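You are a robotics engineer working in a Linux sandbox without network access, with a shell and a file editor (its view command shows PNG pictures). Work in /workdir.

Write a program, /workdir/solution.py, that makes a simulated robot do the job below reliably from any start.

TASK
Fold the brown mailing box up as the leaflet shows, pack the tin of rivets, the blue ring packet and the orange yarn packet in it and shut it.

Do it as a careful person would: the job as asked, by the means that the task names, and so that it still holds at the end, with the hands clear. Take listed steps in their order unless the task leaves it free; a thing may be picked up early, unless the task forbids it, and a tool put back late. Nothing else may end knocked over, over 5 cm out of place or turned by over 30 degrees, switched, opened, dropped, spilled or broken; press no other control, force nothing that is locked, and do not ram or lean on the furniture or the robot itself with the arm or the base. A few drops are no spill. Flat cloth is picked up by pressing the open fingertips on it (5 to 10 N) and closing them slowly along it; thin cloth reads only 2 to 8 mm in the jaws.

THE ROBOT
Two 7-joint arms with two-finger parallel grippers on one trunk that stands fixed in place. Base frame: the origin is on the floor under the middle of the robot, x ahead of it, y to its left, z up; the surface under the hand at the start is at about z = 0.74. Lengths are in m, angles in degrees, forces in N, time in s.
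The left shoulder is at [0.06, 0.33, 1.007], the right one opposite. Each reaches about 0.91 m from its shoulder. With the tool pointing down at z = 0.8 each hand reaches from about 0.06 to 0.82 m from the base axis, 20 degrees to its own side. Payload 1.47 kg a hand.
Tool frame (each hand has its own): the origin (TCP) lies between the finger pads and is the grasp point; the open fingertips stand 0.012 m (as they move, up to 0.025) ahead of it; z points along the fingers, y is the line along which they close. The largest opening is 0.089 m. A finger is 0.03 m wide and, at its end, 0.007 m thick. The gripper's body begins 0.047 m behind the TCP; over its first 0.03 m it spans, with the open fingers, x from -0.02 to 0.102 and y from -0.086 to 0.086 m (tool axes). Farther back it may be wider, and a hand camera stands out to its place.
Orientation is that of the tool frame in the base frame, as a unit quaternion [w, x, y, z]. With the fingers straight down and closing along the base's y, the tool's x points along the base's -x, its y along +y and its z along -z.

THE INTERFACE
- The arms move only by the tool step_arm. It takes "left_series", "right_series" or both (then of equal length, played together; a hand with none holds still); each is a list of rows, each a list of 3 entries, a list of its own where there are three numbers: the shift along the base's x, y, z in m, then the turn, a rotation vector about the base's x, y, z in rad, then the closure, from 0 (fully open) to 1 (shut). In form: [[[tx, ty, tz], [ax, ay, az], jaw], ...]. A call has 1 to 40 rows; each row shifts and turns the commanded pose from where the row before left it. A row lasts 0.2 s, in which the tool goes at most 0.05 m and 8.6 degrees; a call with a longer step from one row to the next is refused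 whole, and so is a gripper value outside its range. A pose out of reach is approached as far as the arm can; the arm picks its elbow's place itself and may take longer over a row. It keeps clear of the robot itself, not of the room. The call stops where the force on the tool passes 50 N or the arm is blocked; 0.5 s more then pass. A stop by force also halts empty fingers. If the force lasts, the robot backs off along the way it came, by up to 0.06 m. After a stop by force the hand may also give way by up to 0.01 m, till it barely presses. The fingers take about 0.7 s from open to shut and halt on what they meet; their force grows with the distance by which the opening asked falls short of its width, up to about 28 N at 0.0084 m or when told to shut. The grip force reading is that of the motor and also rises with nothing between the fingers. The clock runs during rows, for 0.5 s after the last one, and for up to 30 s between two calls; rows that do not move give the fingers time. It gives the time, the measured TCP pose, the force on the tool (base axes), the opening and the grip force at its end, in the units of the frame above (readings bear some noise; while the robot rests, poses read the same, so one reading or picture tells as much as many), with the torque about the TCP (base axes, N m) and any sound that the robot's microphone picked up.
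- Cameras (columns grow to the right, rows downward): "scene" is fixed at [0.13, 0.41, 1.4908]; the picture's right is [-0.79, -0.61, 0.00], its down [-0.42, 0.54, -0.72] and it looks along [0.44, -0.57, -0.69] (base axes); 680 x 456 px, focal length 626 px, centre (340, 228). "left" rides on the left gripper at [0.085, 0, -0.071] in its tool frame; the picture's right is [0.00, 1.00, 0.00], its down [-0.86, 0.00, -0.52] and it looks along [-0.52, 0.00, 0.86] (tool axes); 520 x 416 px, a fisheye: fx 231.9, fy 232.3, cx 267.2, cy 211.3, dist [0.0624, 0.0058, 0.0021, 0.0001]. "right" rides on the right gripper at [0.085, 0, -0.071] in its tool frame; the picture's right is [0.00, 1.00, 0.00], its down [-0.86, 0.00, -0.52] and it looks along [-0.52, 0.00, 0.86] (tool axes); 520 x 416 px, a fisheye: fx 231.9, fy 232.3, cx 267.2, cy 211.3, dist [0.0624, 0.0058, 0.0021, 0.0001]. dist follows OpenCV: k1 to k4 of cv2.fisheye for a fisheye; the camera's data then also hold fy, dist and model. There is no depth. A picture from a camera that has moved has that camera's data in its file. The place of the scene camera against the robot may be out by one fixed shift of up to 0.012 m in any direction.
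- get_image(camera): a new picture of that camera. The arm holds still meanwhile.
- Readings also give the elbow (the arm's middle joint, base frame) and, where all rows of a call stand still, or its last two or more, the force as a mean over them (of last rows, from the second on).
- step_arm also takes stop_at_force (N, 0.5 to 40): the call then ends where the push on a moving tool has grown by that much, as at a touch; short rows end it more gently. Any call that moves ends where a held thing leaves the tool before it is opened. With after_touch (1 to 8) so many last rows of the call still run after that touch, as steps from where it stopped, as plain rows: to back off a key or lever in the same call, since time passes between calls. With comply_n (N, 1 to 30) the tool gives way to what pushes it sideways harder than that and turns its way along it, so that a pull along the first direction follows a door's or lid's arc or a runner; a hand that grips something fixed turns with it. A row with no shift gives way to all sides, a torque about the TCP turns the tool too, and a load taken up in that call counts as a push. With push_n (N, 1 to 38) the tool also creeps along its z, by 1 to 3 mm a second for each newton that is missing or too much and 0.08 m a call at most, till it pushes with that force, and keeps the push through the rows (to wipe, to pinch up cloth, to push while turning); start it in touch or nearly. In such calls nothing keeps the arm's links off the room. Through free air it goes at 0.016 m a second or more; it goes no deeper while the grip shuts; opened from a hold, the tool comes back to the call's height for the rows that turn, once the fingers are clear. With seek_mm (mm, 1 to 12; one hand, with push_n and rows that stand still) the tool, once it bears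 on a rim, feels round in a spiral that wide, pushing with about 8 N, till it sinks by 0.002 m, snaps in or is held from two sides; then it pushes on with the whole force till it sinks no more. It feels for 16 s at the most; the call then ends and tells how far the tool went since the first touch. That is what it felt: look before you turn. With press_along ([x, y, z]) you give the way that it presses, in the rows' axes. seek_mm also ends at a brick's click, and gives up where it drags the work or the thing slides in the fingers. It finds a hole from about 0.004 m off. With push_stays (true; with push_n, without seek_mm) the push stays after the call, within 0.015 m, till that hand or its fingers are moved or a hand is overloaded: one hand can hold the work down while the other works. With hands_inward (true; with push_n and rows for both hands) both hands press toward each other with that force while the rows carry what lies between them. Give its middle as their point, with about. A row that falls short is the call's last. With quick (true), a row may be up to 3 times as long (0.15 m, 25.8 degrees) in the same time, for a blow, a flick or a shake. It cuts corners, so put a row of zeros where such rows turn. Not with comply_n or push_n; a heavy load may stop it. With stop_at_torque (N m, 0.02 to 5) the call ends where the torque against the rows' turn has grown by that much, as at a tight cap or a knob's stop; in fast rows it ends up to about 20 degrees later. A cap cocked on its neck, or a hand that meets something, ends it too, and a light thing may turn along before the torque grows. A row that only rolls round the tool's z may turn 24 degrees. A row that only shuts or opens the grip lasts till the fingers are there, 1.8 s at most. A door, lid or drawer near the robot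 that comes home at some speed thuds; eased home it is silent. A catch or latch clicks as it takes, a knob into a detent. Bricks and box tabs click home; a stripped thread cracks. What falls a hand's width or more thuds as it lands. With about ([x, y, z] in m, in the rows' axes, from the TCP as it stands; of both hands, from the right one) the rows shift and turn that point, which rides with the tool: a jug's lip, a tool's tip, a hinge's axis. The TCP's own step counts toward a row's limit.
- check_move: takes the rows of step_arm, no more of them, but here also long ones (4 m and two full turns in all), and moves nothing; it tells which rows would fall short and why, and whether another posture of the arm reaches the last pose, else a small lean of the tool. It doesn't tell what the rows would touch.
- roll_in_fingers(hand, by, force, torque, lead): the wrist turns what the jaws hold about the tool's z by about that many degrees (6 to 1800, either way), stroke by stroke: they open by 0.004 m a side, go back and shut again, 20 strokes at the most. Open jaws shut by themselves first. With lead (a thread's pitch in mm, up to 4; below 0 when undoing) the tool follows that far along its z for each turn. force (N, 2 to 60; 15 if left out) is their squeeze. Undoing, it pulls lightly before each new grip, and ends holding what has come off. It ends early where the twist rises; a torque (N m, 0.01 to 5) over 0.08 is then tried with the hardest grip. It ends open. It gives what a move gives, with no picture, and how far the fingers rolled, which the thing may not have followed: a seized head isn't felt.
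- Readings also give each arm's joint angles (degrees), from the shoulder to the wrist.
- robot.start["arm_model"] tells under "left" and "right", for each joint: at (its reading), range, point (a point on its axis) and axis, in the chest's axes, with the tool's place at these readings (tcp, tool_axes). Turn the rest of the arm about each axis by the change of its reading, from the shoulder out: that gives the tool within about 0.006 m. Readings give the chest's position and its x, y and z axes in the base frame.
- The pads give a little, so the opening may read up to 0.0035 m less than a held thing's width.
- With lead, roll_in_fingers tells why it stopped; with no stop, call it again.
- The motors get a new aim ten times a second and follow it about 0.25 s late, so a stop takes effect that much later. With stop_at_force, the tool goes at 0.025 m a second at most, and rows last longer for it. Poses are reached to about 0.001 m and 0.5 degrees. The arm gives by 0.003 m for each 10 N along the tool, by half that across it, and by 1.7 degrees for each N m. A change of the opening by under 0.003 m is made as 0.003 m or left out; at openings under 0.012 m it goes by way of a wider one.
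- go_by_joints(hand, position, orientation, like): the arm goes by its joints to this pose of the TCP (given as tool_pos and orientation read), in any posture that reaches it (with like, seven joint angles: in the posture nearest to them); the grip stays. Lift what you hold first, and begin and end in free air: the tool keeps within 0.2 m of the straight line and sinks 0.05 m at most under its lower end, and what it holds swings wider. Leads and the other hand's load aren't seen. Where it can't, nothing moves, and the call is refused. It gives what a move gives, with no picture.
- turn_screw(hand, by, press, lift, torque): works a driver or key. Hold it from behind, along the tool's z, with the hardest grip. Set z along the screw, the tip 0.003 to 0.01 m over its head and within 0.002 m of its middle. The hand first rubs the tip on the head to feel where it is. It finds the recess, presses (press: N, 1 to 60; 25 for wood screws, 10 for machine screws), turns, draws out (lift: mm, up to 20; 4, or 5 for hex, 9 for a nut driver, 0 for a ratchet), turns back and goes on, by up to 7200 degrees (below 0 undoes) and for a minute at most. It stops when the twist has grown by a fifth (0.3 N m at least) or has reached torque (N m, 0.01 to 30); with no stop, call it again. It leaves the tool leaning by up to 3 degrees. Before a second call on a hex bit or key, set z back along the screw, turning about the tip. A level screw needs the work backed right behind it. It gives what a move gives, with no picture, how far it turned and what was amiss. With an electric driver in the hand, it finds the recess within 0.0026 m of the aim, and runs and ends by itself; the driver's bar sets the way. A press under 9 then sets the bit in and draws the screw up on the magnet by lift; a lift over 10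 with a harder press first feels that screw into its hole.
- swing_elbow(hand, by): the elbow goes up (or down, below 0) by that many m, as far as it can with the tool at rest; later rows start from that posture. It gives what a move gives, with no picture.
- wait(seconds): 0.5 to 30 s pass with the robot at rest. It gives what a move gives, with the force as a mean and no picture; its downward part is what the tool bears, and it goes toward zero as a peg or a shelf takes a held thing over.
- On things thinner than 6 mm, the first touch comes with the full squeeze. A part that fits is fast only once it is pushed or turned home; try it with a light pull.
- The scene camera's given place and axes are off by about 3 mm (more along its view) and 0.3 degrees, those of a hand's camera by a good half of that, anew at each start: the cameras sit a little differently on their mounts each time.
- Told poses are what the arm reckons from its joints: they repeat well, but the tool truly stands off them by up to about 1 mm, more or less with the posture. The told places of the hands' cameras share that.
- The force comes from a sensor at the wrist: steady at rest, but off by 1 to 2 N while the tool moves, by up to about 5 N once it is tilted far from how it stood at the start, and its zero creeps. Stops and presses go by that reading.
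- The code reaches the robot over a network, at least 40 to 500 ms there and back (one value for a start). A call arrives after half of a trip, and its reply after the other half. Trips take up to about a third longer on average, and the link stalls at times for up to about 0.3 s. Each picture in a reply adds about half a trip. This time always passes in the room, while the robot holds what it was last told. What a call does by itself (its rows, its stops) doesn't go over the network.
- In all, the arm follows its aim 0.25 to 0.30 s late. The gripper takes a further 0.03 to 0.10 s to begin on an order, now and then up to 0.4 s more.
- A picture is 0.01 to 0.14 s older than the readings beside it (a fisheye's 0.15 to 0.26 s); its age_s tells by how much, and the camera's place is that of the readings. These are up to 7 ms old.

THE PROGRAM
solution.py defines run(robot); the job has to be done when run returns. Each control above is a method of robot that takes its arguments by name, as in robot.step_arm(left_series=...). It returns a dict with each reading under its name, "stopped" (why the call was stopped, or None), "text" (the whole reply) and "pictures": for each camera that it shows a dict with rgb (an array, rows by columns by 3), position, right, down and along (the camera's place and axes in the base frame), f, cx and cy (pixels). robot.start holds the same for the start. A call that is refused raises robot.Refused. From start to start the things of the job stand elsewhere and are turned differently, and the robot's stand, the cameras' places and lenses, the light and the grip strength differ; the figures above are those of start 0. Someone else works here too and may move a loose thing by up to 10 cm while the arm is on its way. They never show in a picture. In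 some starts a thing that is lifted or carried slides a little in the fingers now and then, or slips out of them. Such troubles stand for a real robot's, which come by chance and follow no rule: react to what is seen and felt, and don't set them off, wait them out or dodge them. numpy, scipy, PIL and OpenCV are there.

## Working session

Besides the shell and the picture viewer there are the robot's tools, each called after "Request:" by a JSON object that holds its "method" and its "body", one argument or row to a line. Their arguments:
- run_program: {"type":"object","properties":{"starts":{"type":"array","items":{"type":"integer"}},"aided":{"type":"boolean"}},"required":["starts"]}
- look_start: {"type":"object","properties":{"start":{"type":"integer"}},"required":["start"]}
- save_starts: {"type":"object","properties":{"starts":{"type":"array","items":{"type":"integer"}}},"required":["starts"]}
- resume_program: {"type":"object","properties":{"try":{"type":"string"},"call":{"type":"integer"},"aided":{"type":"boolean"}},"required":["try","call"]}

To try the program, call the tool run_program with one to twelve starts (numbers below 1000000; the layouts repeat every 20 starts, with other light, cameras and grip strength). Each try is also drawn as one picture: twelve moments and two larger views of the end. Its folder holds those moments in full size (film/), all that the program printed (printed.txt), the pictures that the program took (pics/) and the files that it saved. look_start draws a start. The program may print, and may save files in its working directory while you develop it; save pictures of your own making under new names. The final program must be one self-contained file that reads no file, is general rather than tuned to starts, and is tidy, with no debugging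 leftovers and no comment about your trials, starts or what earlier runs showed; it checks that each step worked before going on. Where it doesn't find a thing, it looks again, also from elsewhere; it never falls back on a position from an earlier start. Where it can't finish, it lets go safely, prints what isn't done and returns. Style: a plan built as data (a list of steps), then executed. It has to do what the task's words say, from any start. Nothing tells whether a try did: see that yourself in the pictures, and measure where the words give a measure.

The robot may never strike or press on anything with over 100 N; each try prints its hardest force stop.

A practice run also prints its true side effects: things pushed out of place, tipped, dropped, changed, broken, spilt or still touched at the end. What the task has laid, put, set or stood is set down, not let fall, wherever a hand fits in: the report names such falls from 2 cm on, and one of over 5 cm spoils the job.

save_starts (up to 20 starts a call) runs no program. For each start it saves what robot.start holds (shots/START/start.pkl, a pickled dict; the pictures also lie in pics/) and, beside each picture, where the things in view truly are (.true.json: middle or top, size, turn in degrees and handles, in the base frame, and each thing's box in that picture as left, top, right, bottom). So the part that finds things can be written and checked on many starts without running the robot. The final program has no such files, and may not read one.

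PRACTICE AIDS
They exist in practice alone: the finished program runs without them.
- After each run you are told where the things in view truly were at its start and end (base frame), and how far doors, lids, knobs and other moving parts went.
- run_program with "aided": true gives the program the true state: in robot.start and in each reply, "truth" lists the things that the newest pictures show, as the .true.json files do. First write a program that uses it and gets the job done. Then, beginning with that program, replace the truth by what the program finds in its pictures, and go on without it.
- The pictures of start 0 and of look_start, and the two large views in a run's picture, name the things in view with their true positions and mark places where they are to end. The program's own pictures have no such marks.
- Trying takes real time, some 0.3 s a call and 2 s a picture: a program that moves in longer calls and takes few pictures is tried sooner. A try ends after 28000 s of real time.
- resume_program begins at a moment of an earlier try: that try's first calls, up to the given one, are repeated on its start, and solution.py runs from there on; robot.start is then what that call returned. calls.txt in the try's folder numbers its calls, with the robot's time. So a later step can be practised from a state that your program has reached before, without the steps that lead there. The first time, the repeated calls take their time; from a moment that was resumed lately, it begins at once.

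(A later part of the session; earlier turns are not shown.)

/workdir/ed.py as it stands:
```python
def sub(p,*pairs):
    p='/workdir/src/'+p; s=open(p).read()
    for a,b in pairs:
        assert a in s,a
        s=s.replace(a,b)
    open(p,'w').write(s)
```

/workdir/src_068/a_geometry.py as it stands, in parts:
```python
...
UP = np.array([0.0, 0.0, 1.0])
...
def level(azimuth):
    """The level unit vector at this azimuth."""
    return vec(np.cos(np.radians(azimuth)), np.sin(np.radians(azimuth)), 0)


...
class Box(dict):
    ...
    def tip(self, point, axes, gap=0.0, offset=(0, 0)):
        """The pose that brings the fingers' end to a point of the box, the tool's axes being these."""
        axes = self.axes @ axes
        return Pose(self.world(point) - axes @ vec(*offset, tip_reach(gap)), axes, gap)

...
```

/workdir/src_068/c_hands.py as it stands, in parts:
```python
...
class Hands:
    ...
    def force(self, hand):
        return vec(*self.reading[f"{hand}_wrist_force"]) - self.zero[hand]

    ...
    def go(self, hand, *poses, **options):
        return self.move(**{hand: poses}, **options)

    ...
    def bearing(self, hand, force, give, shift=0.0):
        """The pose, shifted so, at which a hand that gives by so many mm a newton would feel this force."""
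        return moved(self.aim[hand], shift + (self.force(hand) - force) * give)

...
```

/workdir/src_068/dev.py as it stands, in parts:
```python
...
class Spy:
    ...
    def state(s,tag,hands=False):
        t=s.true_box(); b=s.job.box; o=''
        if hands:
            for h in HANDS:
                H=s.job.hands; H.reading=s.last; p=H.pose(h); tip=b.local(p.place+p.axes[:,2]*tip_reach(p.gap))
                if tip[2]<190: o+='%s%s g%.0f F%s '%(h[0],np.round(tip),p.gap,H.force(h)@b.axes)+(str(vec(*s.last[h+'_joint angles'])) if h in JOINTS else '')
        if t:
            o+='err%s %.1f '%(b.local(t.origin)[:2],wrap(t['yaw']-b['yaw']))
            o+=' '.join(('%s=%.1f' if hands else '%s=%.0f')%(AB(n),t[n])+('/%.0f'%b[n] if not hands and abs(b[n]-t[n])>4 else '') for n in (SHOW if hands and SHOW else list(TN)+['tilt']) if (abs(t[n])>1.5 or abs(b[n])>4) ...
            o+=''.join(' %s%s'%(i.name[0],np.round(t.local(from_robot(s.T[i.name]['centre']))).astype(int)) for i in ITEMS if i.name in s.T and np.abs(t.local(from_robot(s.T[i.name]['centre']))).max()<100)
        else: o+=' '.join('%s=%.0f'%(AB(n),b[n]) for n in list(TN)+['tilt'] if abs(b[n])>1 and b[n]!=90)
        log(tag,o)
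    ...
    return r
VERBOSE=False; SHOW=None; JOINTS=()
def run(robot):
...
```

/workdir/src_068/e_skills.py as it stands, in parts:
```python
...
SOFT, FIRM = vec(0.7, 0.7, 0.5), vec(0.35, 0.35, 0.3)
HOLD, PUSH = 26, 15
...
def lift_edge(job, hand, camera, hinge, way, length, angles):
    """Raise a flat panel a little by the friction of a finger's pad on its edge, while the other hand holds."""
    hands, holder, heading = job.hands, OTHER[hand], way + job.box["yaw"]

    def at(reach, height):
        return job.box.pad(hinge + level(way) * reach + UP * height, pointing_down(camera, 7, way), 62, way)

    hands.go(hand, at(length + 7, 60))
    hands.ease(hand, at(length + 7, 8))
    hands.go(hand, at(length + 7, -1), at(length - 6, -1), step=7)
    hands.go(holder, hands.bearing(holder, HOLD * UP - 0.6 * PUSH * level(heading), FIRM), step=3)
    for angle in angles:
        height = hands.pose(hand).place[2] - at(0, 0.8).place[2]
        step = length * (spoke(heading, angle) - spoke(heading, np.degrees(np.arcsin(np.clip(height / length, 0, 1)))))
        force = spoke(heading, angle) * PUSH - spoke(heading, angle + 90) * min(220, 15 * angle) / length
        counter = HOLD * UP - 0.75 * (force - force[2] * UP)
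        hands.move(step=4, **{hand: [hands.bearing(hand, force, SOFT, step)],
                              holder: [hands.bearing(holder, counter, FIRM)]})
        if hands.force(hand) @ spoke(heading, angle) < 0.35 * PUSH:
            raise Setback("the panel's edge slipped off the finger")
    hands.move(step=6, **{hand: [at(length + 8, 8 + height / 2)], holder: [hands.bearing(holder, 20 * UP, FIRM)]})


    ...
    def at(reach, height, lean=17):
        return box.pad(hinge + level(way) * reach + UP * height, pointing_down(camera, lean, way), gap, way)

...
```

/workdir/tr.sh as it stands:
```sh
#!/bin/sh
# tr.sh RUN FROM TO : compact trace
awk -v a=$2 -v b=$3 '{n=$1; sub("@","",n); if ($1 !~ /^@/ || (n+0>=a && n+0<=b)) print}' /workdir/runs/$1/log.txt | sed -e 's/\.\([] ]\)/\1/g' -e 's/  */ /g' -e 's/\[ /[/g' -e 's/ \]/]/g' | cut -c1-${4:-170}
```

Request:
{"method": "run_program", "body": {
  "starts": [100,114,118,109],
  "aided": true
}}

```text
start 100: the program ran to its end; ended at 259 s after 135 calls; force stops 0; side effects: none; picture: runs/069_start100/film.png
truly, at the start (base frame, m): brown mailing box middle [0.569, -0.113, 0.741], turned 158.0 degrees; tin of rivets middle [0.588, 0.152, 0.754], turned -38.0 degrees; brown mailing box inside top [0.568, -0.114, 0.743], turned 158.0 degrees; blue ring packet middle [0.638, 0.215, 0.754], turned -38.0 degrees; orange yarn packet middle [0.686, 0.276, 0.754], turned -38.0 degrees; brown mailing box right back ear middle [0.441, -0.167, 0.741], turned to 0.0 degrees (shut 90.0, open 0.0); brown mailing box right side middle [0.477, -0.076, 0.741], turned to 0.0 degrees (shut 90.0, open 0.0); brown mailing box right lid wing middle [0.413, -0.262, 0.741], turned to 0.0 degrees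 (shut 90.0, open 0.0); brown mailing box back wall middle [0.532, -0.205, 0.741], turned to -0.0 degrees (shut 90.0, open 0.0); brown mailing box lid middle [0.497, -0.292, 0.741], turned to 0.0 degrees (shut 90.0, open 0.0); brown mailing box right front ear middle [0.515, 0.019, 0.741], turned to -0.0 degrees (shut 90.0, open 0.0); brown mailing box left back ear middle [0.624, -0.241, 0.741], turned to 0.0 degrees (shut 90.0, open 0.0); brown mailing box lid flap middle [0.464, -0.375, 0.741], turned to 0.0 degrees (shut 90.0, open 0.0); brown mailing box left lid wing middle [0.579, -0.328, 0.741], turned to 0.0 degrees (shut 90.0, open 0.0); brown mailing box front wall middle [0.606, -0.02, 0.741], turned to -0.0 degrees (shut 90.0, open 0.0); brown mailing box left side middle [0.661, -0.149, 0.741], turned to -0.0 degrees (shut 90.0, open 0.0)
truly, at the end (base frame, m): brown mailing box middle [0.552, -0.131, 0.742], turned 179.0 degrees; tin of rivets middle [0.588, 0.152, 0.754], turned -38.0 degrees; brown mailing box inside top [0.552, -0.133, 0.743], turned 179.0 degrees; blue ring packet middle [0.638, 0.215, 0.754], turned -38.0 degrees; orange yarn packet middle [0.686, 0.276, 0.754], turned -38.0 degrees; brown mailing box right front ear middle [0.471, -0.027, 0.763], turned to 0.0 degrees (shut 90.0, open 0.0); brown mailing box right back ear middle [0.466, -0.227, 0.763], turned to 0.0 degrees (shut 90.0, open 0.0); brown mailing box left back ear middle [0.633, -0.232, 0.763], turned to 0.1 degrees (shut 90.0, open 0.0); brown mailing box inner wall middle [0.556, 0.02, 0.742], turned to -0.0 degrees (shut 90.0, open 0.0); brown mailing box wall top middle [0.555, -0.006, 0.742], turned to -0.0 degrees (shut 90.0, open 0.0); brown mailing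 box left front ear middle [0.638, -0.031, 0.763], turned to 0.0 degrees (shut 90.0, open 0.0); brown mailing box back wall middle [0.55, -0.23, 0.742], turned to 0.0 degrees (shut 90.0, open 0.0); brown mailing box front wall middle [0.555, -0.032, 0.742], turned to 0.1 degrees (shut 90.0, open 0.0); brown mailing box lid middle [0.547, -0.324, 0.742], turned to -0.0 degrees (shut 90.0, open 0.0); brown mailing box right side middle [0.469, -0.129, 0.763], turned to 72.0 degrees (shut 90.0, open 0.0); brown mailing box right lid wing middle [0.458, -0.325, 0.742], turned to 0.1 degrees (shut 90.0, open 0.0)
truly, parts that move: brown mailing box right back ear turns from 90 (shut) to 0 (open) degrees: 0 at the start, 0 to 0.1 on the way, 0 at the end; brown mailing box right side turns from 90 (shut) to 0 (open) degrees: 0 at the start, 0 to 123.2 on the way, 72 at the end; brown mailing box right lid wing turns from 90 (shut) to 0 (open) degrees: 0 at the start, 0 to 0.1 on the way, 0.1 at the end; brown mailing box back wall turns from 90 (shut) to 0 (open) degrees: -0 at the start, -0 to 0.1 on the way, 0 at the end; brown mailing box lid turns from 90 (shut) to 0 (open) degrees: 0 at the start, -0.1 to 0 on the way, -0 at the end; brown mailing box right front ear turns from 90 (shut) to 0 (open) degrees: -0 at the start, -0 to -0 on the way, 0 at the end; brown mailing box left back ear turns from 90 (shut) to 0 (open) degrees: 0 at the start, 0 to 0.1 on the way, 0.1 at the end; brown mailing box lid flap turns from 90 (shut) to 0 (open) degrees: 0 at the start, 0 to 0.1 on the way, 0.1 at the end

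start 114: the program ran to its end; ended at 199 s after 104 calls; force stops 0; side effects: none; picture: runs/069_start114/film.png
truly, at the start (base frame, m): brown mailing box middle [0.496, -0.154, 0.741], turned -180.0 degrees; tin of rivets middle [0.502, 0.196, 0.754], turned -89.0 degrees; brown mailing box inside top [0.496, -0.156, 0.743], turned -180.0 degrees; blue ring packet middle [0.582, 0.197, 0.754], turned -89.0 degrees; orange yarn packet middle [0.66, 0.198, 0.754], turned -89.0 degrees; brown mailing box right side middle [0.397, -0.155, 0.741], turned to -0.0 degrees (shut 90.0, open 0.0); brown mailing box right back ear middle [0.398, -0.253, 0.741], turned to 0.0 degrees (shut 90.0, open 0.0); brown mailing box back wall middle [0.497, -0.253, 0.741], turned to -0.0 degrees (shut 90.0, open 0.0); brown mailing box right front ear middle [0.396, -0.053, 0.741], turned to -0.0 degrees (shut 90.0, open 0.0); brown mailing box right lid wing middle [0.408, -0.351, 0.741], turned to 0.0 degrees (shut 90.0, open 0.0); brown mailing box front wall middle [0.496, -0.055, 0.741], turned to -0.0 degrees (shut 90.0, open 0.0); brown mailing box lid middle [0.497, -0.347, 0.741], turned to 0.0 degrees (shut 90.0, open 0.0); small picking board middle [0.582, 0.197, 0.743], turned -89.0 degrees; brown mailing box left side middle [0.595, -0.153, 0.741], turned to -0.0 degrees (shut 90.0, open 0.0); brown mailing box wall top middle [0.495, -0.029, 0.741], turned to -0.0 degrees (shut 90.0, open 0.0); brown mailing box left back ear middle [0.596, -0.252, 0.741], turned to 0.0 degrees (shut 90.0, open 0.0)
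truly, at the end (base frame, m): brown mailing box middle [0.42, -0.129, 0.741], turned -179.0 degrees; tin of rivets middle [0.502, 0.196, 0.754], turned -89.0 degrees; brown mailing box inside top [0.42, -0.131, 0.743], turned -179.0 degrees; blue ring packet middle [0.582, 0.197, 0.754], turned -89.0 degrees; orange yarn packet middle [0.66, 0.198, 0.754], turned -89.0 degrees; brown mailing box right back ear middle [0.339, -0.229, 0.763], turned to 0.2 degrees (shut 90.0, open 0.0); brown mailing box right front ear middle [0.336, -0.029, 0.763], turned to 0.0 degrees (shut 90.0, open 0.0); brown mailing box left back ear middle [0.504, -0.227, 0.763], turned to 0.2 degrees (shut 90.0, open 0.0); brown mailing box inner wall middle [0.418, 0.021, 0.742], turned to -0.0 degrees (shut 90.0, open 0.0); brown mailing box wall top middle [0.418, -0.004, 0.742], turned to -0.0 degrees (shut 90.0, open 0.0); brown mailing box back wall middle [0.421, -0.229, 0.742], turned to 0.0 degrees (shut 90.0, open 0.0); brown mailing box left front ear middle [0.501, -0.026, 0.763], turned to 0.0 degrees (shut 90.0, open 0.0); brown mailing box front wall middle [0.418, -0.03, 0.742], turned to 0.0 degrees (shut 90.0, open 0.0); brown mailing box lid middle [0.423, -0.323, 0.742], turned to -0.0 degrees (shut 90.0, open 0.0); brown mailing box right side middle [0.337, -0.131, 0.763], turned to 74.3 degrees (shut 90.0, open 0.0); brown mailing box right lid wing middle [0.334, -0.327, 0.742], turned to 0.2 degrees (shut 90.0, open 0.0)
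truly, parts that move: brown mailing box right side turns from 90 (shut) to 0 (open) degrees: -0 at the start, -0 to 126.8 on the way, 74.3 at the end; brown mailing box right back ear turns from 90 (shut) to 0 (open) degrees: 0 at the start, 0 to 0.2 on the way, 0.2 at the end; brown mailing box back wall turns from 90 (shut) to 0 (open) degrees: -0 at the start, -0 to 0.1 on the way, 0 at the end; brown mailing box right front ear turns from 90 (shut) to 0 (open) degrees: -0 at the start, -0 to -0 on the way, 0 at the end; brown mailing box right lid wing turns from 90 (shut) to 0 (open) degrees: 0 at the start, 0 to 0.2 on the way, 0.2 at the end; brown mailing box front wall turns from 90 (shut) to 0 (open) degrees: -0 at the start, -0 to -0 on the way, 0 at the end; brown mailing box lid turns from 90 (shut) to 0 (open) degrees: 0 at the start, -0.1 to 0 on the way, -0 at the end; brown mailing box left side turns from 90 (shut) to 0 (open) degrees: -0 at the start, -0 to 126.6 on the way, 74.3 at the end

start 118: the program ran to its end; ended at 230 s after 116 calls; force stops 0; side effects: none; picture: runs/069_start118/film.png
truly, at the start (base frame, m): brown mailing box middle [0.623, -0.187, 0.741], turned 169.0 degrees; tin of rivets middle [0.613, 0.102, 0.754], turned 77.0 degrees; brown mailing box inside top [0.623, -0.188, 0.743], turned 169.0 degrees; blue ring packet middle [0.535, 0.12, 0.754], turned 77.0 degrees; orange yarn packet middle [0.459, 0.138, 0.754], turned 77.0 degrees; small picking board middle [0.535, 0.12, 0.743], turned 77.0 degrees; brown mailing box right side middle [0.526, -0.167, 0.741], turned to -0.0 degrees (shut 90.0, open 0.0); brown mailing box right back ear middle [0.507, -0.264, 0.741], turned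 to 0.0 degrees (shut 90.0, open 0.0); brown mailing box right front ear middle [0.546, -0.068, 0.741], turned to -0.0 degrees (shut 90.0, open 0.0); brown mailing box right lid wing middle [0.498, -0.362, 0.741], turned to 0.0 degrees (shut 90.0, open 0.0); brown mailing box back wall middle [0.604, -0.284, 0.741], turned to -0.0 degrees (shut 90.0, open 0.0); red club t-shirt middle [0.561, 0.378, 0.77], its own corners (two of the hem, then the upper outer ends) [[0.527, 0.362, 0.747], [0.554, 0.36, 0.741], [0.619, 0.292, 0.741], [0.533, 0.478, 0.741]], the middle of its top edge [0.604, 0.404, 0.741], 21% lying open; brown mailing box inner wall middle [0.652, -0.039, 0.741], turned to 0.0 degrees (shut 90.0, open 0.0); brown mailing box front wall middle [0.642, -0.089, 0.741], turned to -0.0 degrees (shut 90.0, open 0.0); brown mailing box wall top middle [0.647, -0.064, 0.741], turned to -0.0 degrees (shut 90.0, open 0.0); brown mailing box lid middle [0.586, -0.376, 0.741], turned to 0.0 degrees (shut 90.0, open 0.0)
truly, at the end (base frame, m): brown mailing box middle [0.451, -0.129, 0.741], turned 180.0 degrees; tin of rivets middle [0.613, 0.102, 0.754], turned 77.0 degrees; brown mailing box inside top [0.451, -0.13, 0.743], turned 180.0 degrees; blue ring packet middle [0.535, 0.12, 0.754], turned 77.0 degrees; orange yarn packet middle [0.459, 0.138, 0.754], turned 77.0 degrees; brown mailing box right back ear middle [0.368, -0.227, 0.763], turned to 0.1 degrees (shut 90.0, open 0.0); brown mailing box right front ear middle [0.369, -0.027, 0.763], turned to 0.0 degrees (shut 90.0, open 0.0); brown mailing box left back ear middle [0.534, -0.227, 0.763], turned to 0.2 degrees (shut 90.0, open 0.0); brown mailing box left front ear middle [0.534, -0.027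, 0.763], turned to 0.0 degrees (shut 90.0, open 0.0); brown mailing box wall top middle [0.451, -0.003, 0.742], turned to -0.0 degrees (shut 90.0, open 0.0); brown mailing box inner wall middle [0.451, 0.022, 0.742], turned to -0.0 degrees (shut 90.0, open 0.0); brown mailing box back wall middle [0.451, -0.228, 0.742], turned to 0.0 degrees (shut 90.0, open 0.0); brown mailing box front wall middle [0.451, -0.029, 0.742], turned to 0.0 degrees (shut 90.0, open 0.0); brown mailing box lid middle [0.451, -0.322, 0.742], turned to -0.1 degrees (shut 90.0, open 0.0); brown mailing box right side middle [0.368, -0.129, 0.763], turned to 73.7 degrees (shut 90.0, open 0.0); brown mailing box right lid wing middle [0.362, -0.325, 0.742], turned to 0.2 degrees (shut 90.0, open 0.0)
truly, parts that move: brown mailing box right side turns from 90 (shut) to 0 (open) degrees: -0 at the start, -0 to 125.8 on the way, 73.7 at the end; brown mailing box right back ear turns from 90 (shut) to 0 (open) degrees: 0 at the start, 0 to 0.2 on the way, 0.1 at the end; brown mailing box right front ear turns from 90 (shut) to 0 (open) degrees: -0 at the start, -0 to -0 on the way, 0 at the end; brown mailing box right lid wing turns from 90 (shut) to 0 (open) degrees: 0 at the start, 0 to 0.2 on the way, 0.2 at the end; brown mailing box back wall turns from 90 (shut) to 0 (open) degrees: -0 at the start, -0 to 0.1 on the way, 0 at the end; brown mailing box inner wall turns from 90 (shut) to 0 (open) degrees: 0 at the start, 0 to 0 on the way, -0 at the end; brown mailing box front wall turns from 90 (shut) to 0 (open) degrees: -0 at the start, -0 to -0 on the way, 0 at the end; brown mailing box wall top turns from 90 (shut) to 0 (open) degrees: -0 at the start, -0 to -0 on the way, -0 at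 the end

start 109: the program ran to its end; ended at 219 s after 113 calls; force stops 0; side effects: none; picture: runs/069_start109/film.png
truly, at the start (base frame, m): brown mailing box middle [0.402, -0.054, 0.741], turned 178.0 degrees; tin of rivets middle [0.366, 0.262, 0.754], turned -78.0 degrees; brown mailing box inside top [0.402, -0.056, 0.743], turned 178.0 degrees; blue ring packet middle [0.444, 0.278, 0.754], turned -78.0 degrees; orange yarn packet middle [0.52, 0.294, 0.754], turned -78.0 degrees; small picking board middle [0.444, 0.278, 0.743], turned -78.0 degrees; red club t-shirt middle [0.461, 0.528, 0.77], its own corners (two of the hem, then the upper outer ends) [[0.427, 0.512, 0.747], [0.454, 0.51, 0.741], [0.519, 0.442, 0.741], [0.433, 0.628, 0.741]], the middle of its top edge [0.503, 0.554, 0.741], 21% lying open; brown mailing box left front ear middle [0.504, 0.044, 0.741], turned to -0.0 degrees (shut 90.0, open 0.0); brown mailing box front wall middle [0.405, 0.045, 0.741], turned to -0.0 degrees (shut 90.0, open 0.0); brown mailing box left side middle [0.501, -0.058, 0.741], turned to 0.0 degrees (shut 90.0, open 0.0); brown mailing box wall top middle [0.406, 0.071, 0.741], turned to -0.0 degrees (shut 90.0, open 0.0); brown mailing box inner wall middle [0.407, 0.096, 0.741], turned to 0.0 degrees (shut 90.0, open 0.0); box folding leaflet middle [0.702, -0.087, 0.873], turned -94.0 degrees; brown mailing box right front ear middle [0.306, 0.051, 0.741], turned to -0.0 degrees (shut 90.0, open 0.0); brown mailing box left back ear middle [0.497, -0.156, 0.741], turned to 0.0 degrees (shut 90.0, open 0.0); brown mailing box right side middle [0.303, -0.051, 0.741], turned to 0.0 degrees (shut 90.0, open 0.0)
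truly, at the end (base frame, m): brown mailing box middle [0.418, -0.13, 0.741], turned -177.0 degrees; tin of rivets middle [0.366, 0.262, 0.754], turned -78.0 degrees; brown mailing box inside top [0.418, -0.131, 0.743], turned -177.0 degrees; blue ring packet middle [0.444, 0.278, 0.754], turned -78.0 degrees; orange yarn packet middle [0.52, 0.294, 0.754], turned -78.0 degrees; brown mailing box right back ear middle [0.341, -0.233, 0.763], turned to 0.2 degrees (shut 90.0, open 0.0); brown mailing box right front ear middle [0.33, -0.033, 0.763], turned to 0.0 degrees (shut 90.0, open 0.0); brown mailing box left back ear middle [0.506, -0.223, 0.763], turned to 0.2 degrees (shut 90.0, open 0.0); brown mailing box left front ear middle [0.495, -0.023, 0.763], turned to 0.0 degrees (shut 90.0, open 0.0); brown mailing box inner wall middle [0.409, 0.021, 0.742], turned to -0.0 degrees (shut 90.0, open 0.0); brown mailing box wall top middle [0.411, -0.005, 0.742], turned to -0.0 degrees (shut 90.0, open 0.0); brown mailing box back wall middle [0.424, -0.229, 0.742], turned to 0.0 degrees (shut 90.0, open 0.0); brown mailing box front wall middle [0.412, -0.03, 0.742], turned to 0.2 degrees (shut 90.0, open 0.0); brown mailing box lid middle [0.429, -0.323, 0.742], turned to -0.0 degrees (shut 90.0, open 0.0); brown mailing box right side middle [0.335, -0.134, 0.763], turned to 74.2 degrees (shut 90.0, open 0.0); brown mailing box right lid wing middle [0.34, -0.33, 0.742], turned to 0.1 degrees (shut 90.0, open 0.0)
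truly, parts that move: brown mailing box left front ear turns from 90 (shut) to 0 (open) degrees: -0 at the start, -0 to -0 on the way, 0 at the end; brown mailing box front wall turns from 90 (shut) to 0 (open) degrees: -0 at the start, -0 to 0.2 on the way, 0.2 at the end; brown mailing box left side turns from 90 (shut) to 0 (open) degrees: 0 at the start, 0 to 126.1 on the way, 73.9 at the end; brown mailing box wall top turns from 90 (shut) to 0 (open) degrees: -0 at the start, -0 to -0 on the way, -0 at the end; brown mailing box inner wall turns from 90 (shut) to 0 (open) degrees: 0 at the start, 0 to 0 on the way, -0 at the end; brown mailing box right front ear turns from 90 (shut) to 0 (open) degrees: -0 at the start, -0 to -0 on the way, 0 at the end; brown mailing box left back ear turns from 90 (shut) to 0 (open) degrees: 0 at the start, 0 to 0.2 on the way, 0.2 at the end; brown mailing box right side turns from 90 (shut) to 0 (open) degrees: 0 at the start, 0 to 126.6 on the way, 74.2 at the end
```

```bash
cd /workdir && for s in 100 114 118 109; do echo == $s; ./tr.sh 069_start$s 0 999 | grep -v -e drag -e mount | awk '/ r\[/ || !/^ @/' | cut -c1-140; done
```

```text
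== 100
0 find the blank @0 t14 [568 -110 158] ag[0.96] cl246 F0/1 j4 121/118 j5 8/25 j6 62/63 j7 160/143 | err[-1.6 2.1] 0.3 
1 ank within reach @8 t84 [554 -131 177] ag[0.98, 0.95, 0.96] cl94 F6/7 j4 70/112 j5 14/2 j6 39/28 j7 35/17 | err[-0.6 2.7] 0.6 
2 rate the cameras @41 t112 [554 -134 177] ag[0.98, 0.96, 0.93, 1.0] cl114 F0/1 j4 83/111 j5 7/0 j6 71/66 j7 119/102 | err[-0.6 -0.1] 0.7 
 @67 l[-1 -17 8] g0 F[2.4 -1 20.6] r[97 12 65] g62 F[0.3 -0.1 -0.2] err[-1.6 -0.1] 0.5 
 @68 l[-1 -17 8] g0 F[2.3 -0.8 20.4] r[97 12 12] g62 F[0.2 -0.1 0.5] err[-1.6 -0.1] 0.5 
 @69 l[-1 -17 8] g0 F[1.8 -0.6 19.9] r[88 11 3] g64 F[6.3 -0.4 4.6] err[-1.6 -0.1] 0.5 
 @70 l[-1 -17 8] g0 F[-4.7 2.3 19.5] r[88 11 3] g64 F[6.5 -0.3 5.1] err[-1.6 -0.1] 0.5 
 @71 l[-1 -17 8] g0 F[-6.3 1 21.1] r[87 12 3] g64 F[11.6 -0.1 -0.5] err[-2.6 -0.1] 0.7 
 @72 l[-2 -17 8] g0 F[-9.5 1.2 21.1] r[85 13 6] g65 F[14.4 2.1 -0.7] err[-3.6 -0.2] 0.9 ns=3.7
 @73 l[-2 -17 8] g0 F[-9.3 0.2 23.5] r[83 13 16] g64 F[13.3 0.1 -1.2] err[-3.6 -0.2] 1.4 ns=17.0
 @74 l[-2 -17 8] g0 F[-10.3 1.1 23.8] r[80 13 21] g65 F[15.8 0 2] err[-3.6 -0.2] 1.4 ns=24.9
 @75 l[-2 -17 8] g0 F[-10.6 0.3 23.9] r[74 13 31] g65 F[14 1.3 4.9] err[-3.6 -0.2] 1.6 ns=38.9
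 @76 l[-2 -17 8] g0 F[-9.7 -0.4 25.4] r[70 12 36] g65 F[12.8 -0.2 7.2] err[-3.6 -0.2] 1.6 ns=47.9
 @77 l[-2 -17 8] g0 F[-4 -2.3 27.6] r[99 12 24] g62 F[-0.4 0.1 -0.5] err[-3.6 -0.2] 1.6 ns=20.3
 @78 l[-2 -17 8] g0 F[-4.1 -2.1 27.5] r[82 35 14] g62 F[0.3 -0.3 -0.2] err[-3.6 -0.2] 1.6 ns=20.3
 @79 l[-2 -17 8] g0 F[-4.3 -2.2 27.6] r[23 34 38] g63 F[2.1 -1 3.7] err[-3.6 -0.2] 1.6 ns=122.5
 @80 l[-2 -17 8] g0 F[-4.3 -2 27.6] r[22 34 38] g63 F[1.7 -1 3.3] err[-3.6 -0.2] 1.6 ns=123.2
 @81 l[-2 -17 8] g0 F[-4.1 -2.1 27.7] r[73 35 34] g62 F[-0.2 -0 0] err[-3.6 -0.2] 1.6 ns=72.3
 @82 l[-2 -17 8] g0 F[-4.6 -2.2 27.1] r[101 35 119] g62 F[0.1 0.3 0.3] err[-3.6 -0.2] 1.6 ns=72.3
3 up the near side @57 t170 [551 -133 179] ag[1.0] cl21 F28/16 j4 83/111 j5 30/45 j6 31/10 j7 113/155 | err[-0.7 -0.5] 0.3 ns=72
 @96 l[-1 -17 8] g0 F[2 -1.6 20] r[-97 12 64] g62 F[-0.3 0.7 -0.6] err[-1.7 0.5] 0.3 ns=72.1
 @97 l[-1 -17 8] g0 F[2 -1.6 20] r[-97 12 13] g62 F[-0.3 0.5 -0.1] err[-1.7 0.5] 0.3 ns=72.1
 @98 l[-1 -17 8] g0 F[2 -1.5 19.9] r[-86 12 5] g63 F[-1.8 -0 2.3] err[-1.7 0.5] 0.3 ns=72.1
 @99 l[-1 -17 8] g0 F[7.1 -3.4 25] r[-85 12 5] g63 F[-1.5 -0.1 2.6] err[-1.7 0.5] 0.3 ns=72.1
 @100 l[-1 -17 8] g0 F[9.2 -3.1 25.7] r[-75 12 6] g62 F[-1 0.6 1.4] err[-1.7 0.5] 0.3 ns=72.1
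Could not fold up the far side: the panel's edge slipped off the finger
 @116 l[-1 -18 8] g0 F[3.6 -1.6 21.2] r[-97 12 64] g62 F[0.1 0.2 -0.9] err[-2.2 0.4] 0.3 ns=72.1
 @117 l[-1 -18 8] g0 F[3.6 -1.8 21.4] r[-97 12 12] g62 F[0.1 0 -0.3] err[-2.2 0.4] 0.3 ns=72.0
 @118 l[-1 -18 8] g0 F[4 -1.7 21.6] r[-90 13 7] g64 F[-9.7 -0.4 -0.6] err[-2.2 0.4] 0.1 ns=72.0 fs=5.1
 @119 l[-1 -18 8] g0 F[6.7 -3.1 24.3] r[-90 13 7] g64 F[-9.9 -0.4 -0.5] err[-2.2 0.4] 0.1 ns=72.0 fs=5.1
 @120 l[-1 -18 8] g0 F[8.2 -1.8 25.7] r[-89 13 7] g64 F[-12.8 0.4 -0.1] err[-2.2 0.4] -0.1 ns=72.0 fs=6.4
 @121 l[-1 -18 8] g0 F[10.3 -2.4 26.8] r[-88 13 10] g65 F[-15 -0.7 -0.5] err[-1.2 0.5] -0.1 ns=72.0 fs=9.8
 @122 l[-1 -18 8] g0 F[10.3 -1.3 26.5] r[-87 14 16] g65 F[-15.1 0.2 -0.2] err[-1.2 0.5] -0.1 ns=72.0 fs=17.4
 @123 l[-1 -18 8] g0 F[10.2 -0.2 26] r[-84 14 22] g65 F[-13.3 0 1.1] err[-1.2 0.5] -0.1 ns=72.0 fs=25.7
 @124 l[-1 -18 8] g0 F[12.3 -2 27.4] r[-80 14 29] g65 F[-11.9 0.3 3.2] err[-1.2 0.5] -0.1 ns=72.0 fs=37.3
 @125 l[-1 -18 8] g0 F[9.6 0.2 24.7] r[-73 14 36] g65 F[-11.2 0.8 6.3] err[-1.2 0.5] -0.1 ns=72.0 fs=49.1
 @126 l[-1 -18 8] g0 F[3.7 4.2 19.8] r[-99 12 24] g62 F[0.2 0.1 -0.3] err[-1.2 0.5] -0.1 ns=72.0 fs=21.4
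 @127 l[-1 -18 8] g0 F[3.3 4.4 19.4] r[-85 34 17] g63 F[-6 -1.2 1.2] err[-1.2 0.5] -0.1 ns=72.0 fs=25.4
 @128 l[-1 -18 8] g0 F[3.6 4 19.7] r[-26 35 38] g63 F[-3.8 -0.3 0.8] err[-1.2 0.5] -0.6 ns=72.0 fs=123.2
 @129 l[-1 -18 8] g0 F[3.6 3.8 19.9] r[-26 34 37] g63 F[-3 -0.5 0.9] err[-1.2 0.5] -0.6 ns=72.0 fs=124.3
 @130 l[-1 -18 8] g0 F[3.3 3.5 19.9] r[-73 35 35] g62 F[-0.3 0.5 0] err[-1.2 0.5] -0.6 ns=72.0 fs=72.9
 @131 l[-1 -18 8] g0 F[3.2 3.2 20.1] r[-99 35 119] g62 F[-0.3 0.4 -1.1] err[-1.2 0.5] -0.6 ns=72.0 fs=72.9
4 up the far side @86 t258 [551 -132 178] ag[1.0, 1.0] cl23 F30/15 j4 84/48 j5 30/13 j6 32/56 j7 114/104 | err[-0.6 -0.6] 0.6 ns=72 fs=73
END @135
== 114
0 find the blank @0 t13 [498 -154 180] ag[0.98] cl264 F1/0 j4 121/120 j5 8/26 j6 63/63 j7 161/142 | err[1.7 0.1] -0.3 
1 ank within reach @8 t60 [424 -132 180] ag[0.99, 0.99] cl73 F7/9 j4 71/122 j5 18/3 j6 40/23 j7 45/16 | err[0.9 0] 0.1 
2 rate the cameras @30 t88 [423 -132 180] ag[1.0, 0.99, 0.99, 1.0] cl114 F1/0 j4 113/136 j5 0/7 j6 66/66 j7 132/96 | err[0.1 -0.4] -0.1 
 @56 l[-2 -16 8] g0 F[1.2 -1.7 21.3] r[98 12 64] g62 F[-0.2 -0.2 0] err[-0.9 0.6] -0.1 
 @57 l[-2 -16 8] g0 F[1.4 -1.6 21] r[98 12 12] g62 F[-0.1 0.1 0.1] err[-0.9 0.6] -0.1 
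 @58 l[-2 -16 8] g0 F[0.4 -1.5 20.9] r[86 10 4] g66 F[10.6 1.9 21.5] err[-0.9 0.6] -0.1 
 @59 l[-2 -16 8] g0 F[-2.5 -0.2 21.5] r[86 10 4] g66 F[10.9 0.6 18.5] err[-0.9 0.6] -0.1 
 @60 l[-2 -16 8] g0 F[-5.9 1.6 21.3] r[86 11 11] g64 F[7.6 -3.1 -1.9] err[-1.9 1.6] 0.3 ns=8.2
 @61 l[-2 -16 8] g0 F[-8 0.9 21.9] r[86 12 7] g65 F[14.6 2.5 0.1] err[-1.9 1.6] 0.3 ns=3.5
 @62 l[-3 -16 8] g0 F[-8 -0.3 25.3] r[83 12 16] g65 F[13.6 -2.2 -0.2] err[-2.9 1.6] 0.9 ns=15.7
 @63 l[-3 -16 8] g0 F[-11 1.6 23.3] r[81 12 21] g65 F[15.5 2.7 1.2] err[-2.9 1.6] 0.9 ns=21.9
 @64 l[-3 -16 8] g0 F[-10.6 -0.2 25.3] r[76 12 29] g66 F[16.5 -0.6 5.5] err[-2.9 1.6] 0.9 ns=34.4
 @65 l[-3 -16 8] g0 F[-10.5 -0.6 25.4] r[70 12 37] g65 F[13.1 1.6 6.8] err[-2.9 1.6] 0.9 ns=46.3
 @66 l[-3 -16 8] g0 F[-6.2 -1.7 26.4] r[99 11 24] g62 F[0.2 -0.2 -0.4] err[-2.9 1.6] 0.9 ns=19.4
 @67 l[-3 -16 8] g0 F[-6.3 -1.6 26.8] r[82 35 14] g62 F[2.6 1 0] err[-2.9 1.6] 0.9 ns=19.2
 @68 l[-3 -16 8] g0 F[-6.4 -1.9 26.4] r[22 34 36] g63 F[2.6 1.7 3.5] err[-2.9 1.6] 0.9 ns=126.3
 @69 l[-3 -16 8] g0 F[-6.4 -1.8 26.5] r[22 34 36] g63 F[2.1 1.1 3.2] err[-2.9 1.6] 0.9 ns=126.8
 @70 l[-2 -16 8] g0 F[-6 -1.8 26.7] r[73 35 35] g62 F[-0.2 -0.1 -0.2] err[-2.9 1.6] 0.9 ns=74.4
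 @71 l[-2 -16 8] g0 F[-5.6 -1.8 26.7] r[98 35 119] g62 F[0.1 -0.3 -0.1] err[-2.9 1.6] 0.9 ns=74.4
3 up the near side @46 t145 [420 -132 182] ag[1.0] cl21 F28/24 j4 113/135 j5 24/25 j6 12/3 j7 124/147 | err[-0 -0.9] -0.4 ns=74
 @85 l[0 -17 8] g0 F[2.1 -1.4 22.9] r[-98 13 65] g62 F[-0.2 -0.3 0.2] err[-0 0.1] -0.4 ns=74.3
 @86 l[0 -17 8] g0 F[1.8 -1.6 22.5] r[-98 12 12] g62 F[-0 -0.1 0] err[-0 0.1] -0.4 ns=74.3
 @87 l[0 -17 8] g0 F[2 -1.7 22.3] r[-90 12 5] g64 F[-8.5 -0.3 -0.4] err[-0 0.1] -0.4 ns=74.3
 @88 l[1 -17 8] g0 F[5.4 -3.2 25.8] r[-89 12 5] g64 F[-8.5 -0.2 -0.4] err[-0 0.1] -0.4 ns=74.3
 @89 l[1 -17 8] g0 F[7.5 -1.4 25.6] r[-89 12 7] g65 F[-13.2 -0.4 -0.4] err[-0 0.1] -0.6 ns=74.3 fs=3.2
 @90 l[1 -16 8] g0 F[8.8 -1.1 26.3] r[-88 13 11] g65 F[-14.6 0.9 -0.2] err[-0 0.1] -0.6 ns=74.3 fs=8.2
 @91 l[1 -16 8] g0 F[10.2 -0.8 26.8] r[-87 13 15] g65 F[-14.8 -0.4 -0.8] err[-0 0.1] -0.8 ns=74.3 fs=13.4
 @92 l[1 -16 8] g0 F[11.6 -1.9 27] r[-84 13 22] g66 F[-15 0.9 1.2] err[-0 0.1] -0.8 ns=74.3 fs=23.7
 @93 l[1 -16 8] g0 F[11.6 -0.5 26.8] r[-81 13 28] g65 F[-13.7 0.4 3.5] err[-0 0.1] -0.8 ns=74.3 fs=32.7
 @94 l[1 -16 8] g0 F[11.8 -0.4 27.1] r[-75 13 36] g66 F[-12.9 0.8 6.6] err[-0 0.1] -0.8 ns=74.3 fs=44.5
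 @95 l[1 -16 8] g0 F[3.6 4.9 17.9] r[-99 12 23] g62 F[-0.2 0.2 0] err[-0 0.1] -0.8 ns=74.3 fs=18.7
 @96 l[1 -17 8] g0 F[3.7 4.6 17.6] r[-85 35 16] g63 F[-4.6 0.1 0.7] err[-0 0.1] -0.8 ns=74.3 fs=22.5
 @97 l[1 -17 8] g0 F[3.6 4.8 17.9] r[-26 35 37] g63 F[-2.2 0.6 3.6] err[-0 0.1] -0.8 ns=74.3 fs=125.2
 @98 l[1 -17 8] g0 F[3.7 4.1 18.4] r[-25 34 37] g63 F[-2 0.2 3] err[-0 -0.9] -0.8 ns=74.3 fs=126.6
 @99 l[0 -17 8] g0 F[3.5 4.2 17.6] r[-72 35 34] g62 F[-0.5 0.1 0] err[-0 -0.9] -0.8 ns=74.3 fs=74.3
 @100 l[1 -17 8] g0 F[3.6 4 17.9] r[-99 35 119] g62 F[-0.2 0.1 -0.2] err[-0 -0.9] -0.8 ns=74.3 fs=74.3
4 up the far side @75 t199 [420 -130 181] ag[1.0] cl26 F30/15 j4 113/93 j5 24/12 j6 14/42 j7 126/107 | err[0.3 -1] -0.2 ns=74 fs=74
END @104
== 118
0 find the blank @0 t14 [625 -187 169] ag[1.0] cl185 F0/0 j4 121/120 j5 2/25 j6 63/62 j7 168/143 | err[1.6 0.8] 0.4 
1 ank within reach @8 t92 [455 -129 179] ag[1.0, 1.0, 1.0] cl77 F6/9 j4 49/100 j5 21/4 j6 19/25 j7 46/16 | err[0.7 0.6] 0.2 
2 rate the cameras @42 t119 [454 -131 179] ag[1.0, 1.0, 1.0, 1.0] cl114 F1/0 j4 107/130 j5 1/5 j6 67/65 j7 129/99 | err[0.1 -0.6] 0.3 
 @68 l[-1 -18 9] g0 F[1.3 -2 23.2] r[98 12 64] g62 F[-0.2 0.5 0] err[-1 1.4] 0.3 
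 @69 l[-1 -18 9] g0 F[1.2 -1.4 22.3] r[98 12 12] g62 F[-0.1 0.2 0.1] err[-1 1.4] 0.3 
 @70 l[-1 -18 9] g0 F[1.1 -1 21.7] r[88 11 4] g65 F[9.2 2 15.7] err[-1 1.4] 0.3 
 @71 l[-1 -18 9] g0 F[-2.9 1.4 20.7] r[88 11 4] g65 F[9.4 2 15.8] err[-1 1.4] 0.3 
 @72 l[-1 -18 9] g0 F[-6.1 0.9 22.3] r[86 13 9] g64 F[8.7 -2.7 -1.2] err[-2 1.3] 1.0 ns=5.7
 @73 l[-2 -18 9] g0 F[-8.6 1.5 22.9] r[85 13 8] g65 F[15 0.8 0.2] err[-3 1.3] 1.3 ns=4.9
 @74 l[-2 -18 9] g0 F[-8.7 0.2 24.3] r[84 13 16] g65 F[14.3 1.4 -0.8] err[-3 1.3] 1.3 ns=15.5
 @75 l[-2 -18 9] g0 F[-10.8 0.5 23.2] r[81 13 22] g65 F[16.2 -0.4 2.2] err[-3 1.3] 1.3 ns=23.8
 @76 l[-2 -18 9] g0 F[-9.8 -0.3 24.9] r[76 13 29] g65 F[15.3 1.9 4.9] err[-3 1.3] 1.3 ns=34.5
 @77 l[-2 -18 9] g0 F[-11.2 0.5 24.3] r[71 13 37] g65 F[12.6 -0.7 6.9] err[-3 1.3] 1.3 ns=47.3
 @78 l[-2 -18 9] g0 F[-5.7 -1.3 25.9] r[99 12 24] g62 F[0.1 0.1 -0.2] err[-3 1.3] 1.3 ns=20.0
 @79 l[-2 -18 9] g0 F[-5.7 -1.6 26.5] r[83 35 14] g62 F[0.7 0.6 -0.3] err[-3 1.3] 1.3 ns=20.0
 @80 l[-2 -18 9] g0 F[-6 -1 25.4] r[22 34 37] g63 F[2 -0.7 3.1] err[-3 1.3] 1.3 ns=125.6
 @81 l[-2 -18 9] g0 F[-5.3 -1.4 26.2] r[22 34 37] g63 F[1.8 -0.6 2.9] err[-3 1.3] 1.3 ns=125.8
 @82 l[-2 -18 9] g0 F[-5.3 -1.5 26.3] r[73 35 34] g62 F[-0.1 -0.1 -0.1] err[-3 1.3] 1.3 ns=73.9
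 @83 l[-1 -18 9] g0 F[-5.1 -1.6 26.2] r[100 35 120] g62 F[-0.1 0.2 -0.2] err[-3 1.3] 1.3 ns=73.9
3 up the near side @58 t174 [452 -130 180] ag[1.0] cl22 F27/19 j4 107/130 j5 33/25 j6 18/3 j7 119/146 | err[0.8 -0.3] 0.3 ns=74
 @97 l[-1 -18 9] g0 F[2.6 -2.5 22.5] r[-97 12 64] g62 F[-0.1 -0.2 0] err[-0.2 0.7] 0.3 ns=73.7
 @98 l[-1 -18 9] g0 F[2.4 -2.3 21.9] r[-97 12 12] g62 F[0.1 0.1 -0.1] err[-1.2 0.7] 0.3 ns=73.7
 @99 l[-1 -18 9] g0 F[3.6 -2.1 23] r[-89 12 5] g64 F[-8.7 -0.4 -0.4] err[-0.2 0.7] -0.2 ns=73.7
 @100 l[-1 -18 9] g0 F[4.7 -1.5 23.8] r[-89 12 5] g64 F[-8.5 -0.1 -0.3] err[-0.2 0.7] -0.2 ns=73.7
 @101 l[-1 -18 9] g0 F[7.9 -2.5 27.1] r[-89 12 8] g65 F[-13.3 -0 -0.2] err[-0.2 0.7] -0.4 ns=73.7 fs=3.8
 @102 l[-1 -18 9] g0 F[9.5 -0.8 27.6] r[-88 13 11] g65 F[-14.2 0.3 0.1] err[-0.2 0.7] -0.4 ns=73.7 fs=8.1
 @103 l[-1 -18 9] g0 F[10.4 -1.2 26] r[-86 13 16] g65 F[-15.3 -0.1 -0.5] err[-0.2 0.7] -0.4 ns=73.7 fs=14.9
 @104 l[-1 -18 9] g0 F[10.2 0 25.8] r[-84 13 22] g65 F[-14.8 1.1 1.4] err[0.8 0.7] -0.4 ns=73.7 fs=23.4
 @105 l[-1 -18 9] g0 F[10.2 0 25.5] r[-80 13 29] g65 F[-13.5 0.3 3.7] err[0.8 0.7] -0.4 ns=73.7 fs=33.5
 @106 l[-1 -18 9] g0 F[11.7 -0.9 26] r[-74 13 36] g65 F[-12.4 0.8 6.3] err[0.8 0.7] -0.4 ns=73.7 fs=45.4
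 @107 l[-1 -18 9] g0 F[5 2.6 21.3] r[-98 12 24] g62 F[0.1 -0 -0.1] err[0.8 0.7] -0.4 ns=73.7 fs=19.5
 @108 l[-1 -18 9] g0 F[4.9 2.3 21.3] r[-85 35 16] g63 F[-4.3 -0.1 0.5] err[0.8 0.7] -0.4 ns=73.7 fs=21.5
 @109 l[-1 -18 9] g0 F[5.1 2.2 21.6] r[-26 34 38] g63 F[-3 0.2 2.2] err[0.8 0.7] -0.4 ns=73.7 fs=123.8
 @110 l[-1 -18 9] g0 F[4.9 2.4 21.4] r[-25 34 37] g63 F[-1.7 0.1 2.8] err[-0.2 0.7] -0.4 ns=73.7 fs=126.2
 @111 l[-1 -18 9] g0 F[4.7 2.5 21] r[-72 35 34] g62 F[0.3 -0 -0.1] err[-0.2 0.7] -0.4 ns=73.7 fs=74.0
 @112 l[-1 -18 9] g0 F[4.7 2.1 21.3] r[-99 35 118] g62 F[0.2 -0.2 0] err[-0.2 0.7] -0.5 ns=73.7 fs=74.0
4 up the far side @87 t230 [452 -129 180] ag[1.0] cl27 F29/15 j4 108/84 j5 31/5 j6 20/44 j7 120/109 | err[0.6 -0.2] 0.3 ns=74 fs=74
END @116
== 109
0 find the blank @0 t15 [406 -53 178] ag[0.97] cl125 F1/0 j4 121/92 j5 15/2 j6 63/62 j7 175/168 | err[3.8 0.7] 0.4 
 see oran 420 [527 297] y102 m0.20 err[-6.6 -2.8] z14 y102 t0
1 ank within reach @8 t42 [428 -133 180] ag[0.96] cl76 F7/10 j4 90/127 j5 14/3 j6 35/23 j7 42/16 | err[3.9 1.2] 0.2 
2 rate the cameras @19 t70 [425 -135 180] ag[0.99, 0.96, 0.97, 1.0] cl114 F1/1 j4 112/134 j5 1/8 j6 66/66 j7 132/96 | err[1.4 -0.7] -0.2 
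 @45 l[1 -21 8] g0 F[2.8 -1.6 21.9] r[98 12 64] g62 F[0.4 0.1 -0.2] err[0.4 0.3] -0.0 
 @46 l[1 -21 8] g0 F[2.6 -1.9 22.3] r[98 12 11] g62 F[0.4 -0.2 -0.1] err[0.4 0.3] -0.0 
 @47 l[1 -21 8] g0 F[1.8 -1.3 21.1] r[89 10 4] g66 F[11.7 3.5 21.3] err[0.4 0.3] -0.0 
 @48 l[1 -21 8] g0 F[-1.6 -0.1 22.5] r[88 10 4] g66 F[13 4.4 23.9] err[0.4 0.3] -0.0 
 @49 l[0 -20 8] g0 F[-5.5 2.1 20.9] r[83 15 16] g62 F[-0.1 0.1 0.1] err[-0.6 0.3] 0.8 
Could not fold up the near side: the panel's edge slipped off the finger
 @65 l[-1 -17 8] g0 F[3 -3.1 24.6] r[98 11 64] g62 F[-0.4 0 -0.1] err[0.4 0.5] 0.0 
 @66 l[-1 -17 8] g0 F[2.5 -2.8 23.9] r[98 12 12] g62 F[-0.1 0.3 0] err[0.4 0.5] 0.0 
 @67 l[-2 -17 8] g0 F[1.6 -2.2 22.5] r[88 11 3] g66 F[11 2.3 20.5] err[-0.6 0.6] 0.0 
 @68 l[-2 -17 8] g0 F[-2.6 -0.2 22.6] r[88 11 4] g65 F[11 2.7 19] err[-0.6 0.6] 0.0 
 @69 l[-2 -17 8] g0 F[-6.8 2.6 21.4] r[87 13 10] g63 F[8.6 -2.7 -1.6] err[-1.6 0.6] 1.1 ns=7.6
 @70 l[-2 -17 8] g0 F[-8.3 1 22.9] r[86 14 9] g64 F[14.4 0.5 0.3] err[-1.6 0.6] 1.1 ns=5.9
 @71 l[-2 -17 8] g0 F[-9.6 0 23.3] r[85 14 15] g64 F[14.9 0.5 -0.7] err[-1.6 0.6] 1.3 ns=13.9
 @72 l[-2 -17 8] g0 F[-10.2 -0.9 24.7] r[82 14 22] g65 F[15.3 0.4 1.4] err[-1.6 0.6] 1.3 ns=23.5
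 @73 l[-3 -17 8] g0 F[-11.1 1.1 24.3] r[78 14 28] g65 F[16.1 0.1 4.5] err[-1.6 0.6] 1.3 ns=32.6
 @74 l[-2 -17 8] g0 F[-9.7 -1.4 26.9] r[72 14 36] g65 F[13.5 1.1 6.9] err[-1.6 0.6] 1.3 ns=45.8
 @75 l[-2 -17 8] g0 F[-6.2 0.4 25.4] r[99 12 23] g62 F[-0.1 0 -0.1] err[-1.6 0.6] 1.3 ns=19.2
 @76 l[-2 -17 8] g0 F[-6.4 0.7 24.3] r[83 35 14] g63 F[2.8 -1.2 0.2] err[-1.6 0.6] 1.3 ns=19.5
 @77 l[-2 -17 8] g0 F[-6.2 0.6 25.4] r[23 34 36] g63 F[3.2 -1.2 2.7] err[-1.6 0.6] 1.3 ns=126.0
 @78 l[-2 -17 8] g0 F[-6 0.6 25.2] r[23 34 36] g63 F[2.4 -1.3 2.2] err[-1.6 0.6] 1.3 ns=126.6
 @79 l[-2 -17 8] g0 F[-5.6 0.5 25.5] r[73 35 34] g62 F[-0.1 -0.1 0.2] err[-1.6 0.6] 1.3 ns=74.4
 @80 l[-2 -17 8] g0 F[-5.5 0.5 25.5] r[99 35 119] g62 F[0.1 -0.3 0] err[-1.6 0.6] 1.3 ns=74.4
3 up the near side @35 t162 [419 -132 184] ag[1.0, 1.0] cl24 F29/28 j4 112/135 j5 28/29 j6 12/1 j7 125/138 | err[1.6 -0.8] 0.0 ns=74
 @94 l[-1 -17 8] g0 F[2.5 -2.5 22.6] r[-98 13 64] g62 F[-0.2 -0.3 0.2] err[-0.3 0.3] 0.2 ns=74.2
 @95 l[-1 -17 8] g0 F[2.4 -2.3 22.3] r[-97 13 12] g62 F[-0.2 -0.1 0] err[-0.3 0.3] 0.2 ns=74.2
 @96 l[-1 -17 8] g0 F[2.5 -2.3 22.5] r[-90 12 5] g64 F[-7.4 -0.4 -0.7] err[-0.3 1.3] 0.2 ns=74.2
 @97 l[-1 -17 8] g0 F[5.7 -3.4 26.9] r[-90 12 5] g64 F[-7.2 -0.1 -0.5] err[-0.3 1.3] 0.2 ns=74.2
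 @98 l[-1 -16 8] g0 F[7.1 -0.7 25.1] r[-88 13 8] g65 F[-13.7 -0.2 -0.5] err[0.7 1.2] -0.6 ns=74.2 fs=4.1
 @99 l[-1 -16 8] g0 F[8.9 -1.1 27.5] r[-88 13 9] g65 F[-14 0.3 -0.8] err[0.7 1.2] -0.6 ns=74.2 fs=6.6
 @100 l[-0 -16 8] g0 F[10.5 -0.2 26.9] r[-86 13 16] g65 F[-14.5 0.5 0] err[0.7 1.2] -0.6 ns=74.2 fs=15.6
 @101 l[-0 -16 8] g0 F[10.5 -0.4 27.1] r[-83 13 23] g65 F[-14.2 0.6 2.6] err[0.7 1.2] -0.6 ns=74.2 fs=24.9
 @102 l[-0 -16 8] g0 F[10.4 -0.3 26.2] r[-80 13 29] g65 F[-13.6 0.2 3.7] err[0.7 1.2] -0.6 ns=74.2 fs=34.2
 @103 l[-0 -16 8] g0 F[11.2 0 26.2] r[-75 13 35] g65 F[-13.1 0.2 6.4] err[0.7 1.2] -0.6 ns=74.2 fs=44.0
 @104 l[-0 -16 8] g0 F[5.1 2.7 20.3] r[-98 12 24] g62 F[-0 -0.2 -0.2] err[0.7 1.2] -0.6 ns=74.2 fs=18.7
 @105 l[-0 -17 8] g0 F[5.2 2.6 20.3] r[-84 35 16] g63 F[-4.1 -0.4 0.2] err[0.7 1.2] -0.6 ns=74.2 fs=21.5
 @106 l[-1 -17 8] g0 F[5 2.6 20.2] r[-25 35 37] g63 F[-2.7 -0.7 2.3] err[0.7 1.2] -0.6 ns=74.2 fs=124.8
 @107 l[-1 -17 8] g0 F[4.8 2.5 20.3] r[-25 35 37] g63 F[-2.4 -0.6 2.4] err[0.7 1.2] -0.6 ns=74.2 fs=126.1
 @108 l[-1 -17 8] g0 F[4.9 2.3 20.7] r[-72 36 34] g62 F[-0.4 0.4 -0.3] err[0.7 1.2] -0.6 ns=74.2 fs=73.9
 @109 l[-1 -17 8] g0 F[4.7 2.5 20.2] r[-100 35 119] g62 F[0.1 0.2 0.1] err[0.7 1.2] -0.6 ns=74.2 fs=73.9
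4 up the far side @84 t219 [419 -130 183] ag[1.0] cl25 F29/14 j4 114/92 j5 27/12 j6 13/42 j7 129/105 | err[1.2 -0.3] 0.0 ns=74 fs=74
END @113
```

```bash
cd /workdir && python - <<'E'
from ed import sub
sub('e_skills.py',('''    hands.go(hand, at(length + 7, -1), at(length - 6, -1), step=7)
    hands.go(holder, hands.bearing(holder, HOLD * UP - 0.6 * PUSH * level(heading), FIRM), step=3)
''','''    hands.go(hand, at(length + 7, -1), step=5, still=2)
    hands.go(hand, at(length - 6, -1), step=5)
    hands.go(holder, hands.bearing(holder, HOLD * UP - 0.6 * PUSH * level(heading), FIRM), step=3)
    # The fingertip is to bear on the edge, and barely on the table.
    for _ in range(2):
        hands.go(hand, hands.bearing(hand, 0.8 * PUSH * level(heading) + UP, SOFT * (1, 1, 0.4)), step=4)
'''))
sub('dev.py',("""                if tip[2]<190: o+='%s%s g%.0f F%s '%(h[0],np.round(tip),p.gap,H.force(h)@b.axes)""","""                if tip[2]<190: o+='%s%s g%.0f F%s '%(h[0],np.round(tip,DIGITS),p.gap,H.force(h)@b.axes)"""),("VERBOSE=False;","DIGITS=0; VERBOSE=False;"))
E
./build.sh 'LAST=4;TRACE=(3,4);SPLIT=False;DIGITS=1;SHOW=["near side","far side"]'
```

```text
(no output)
```

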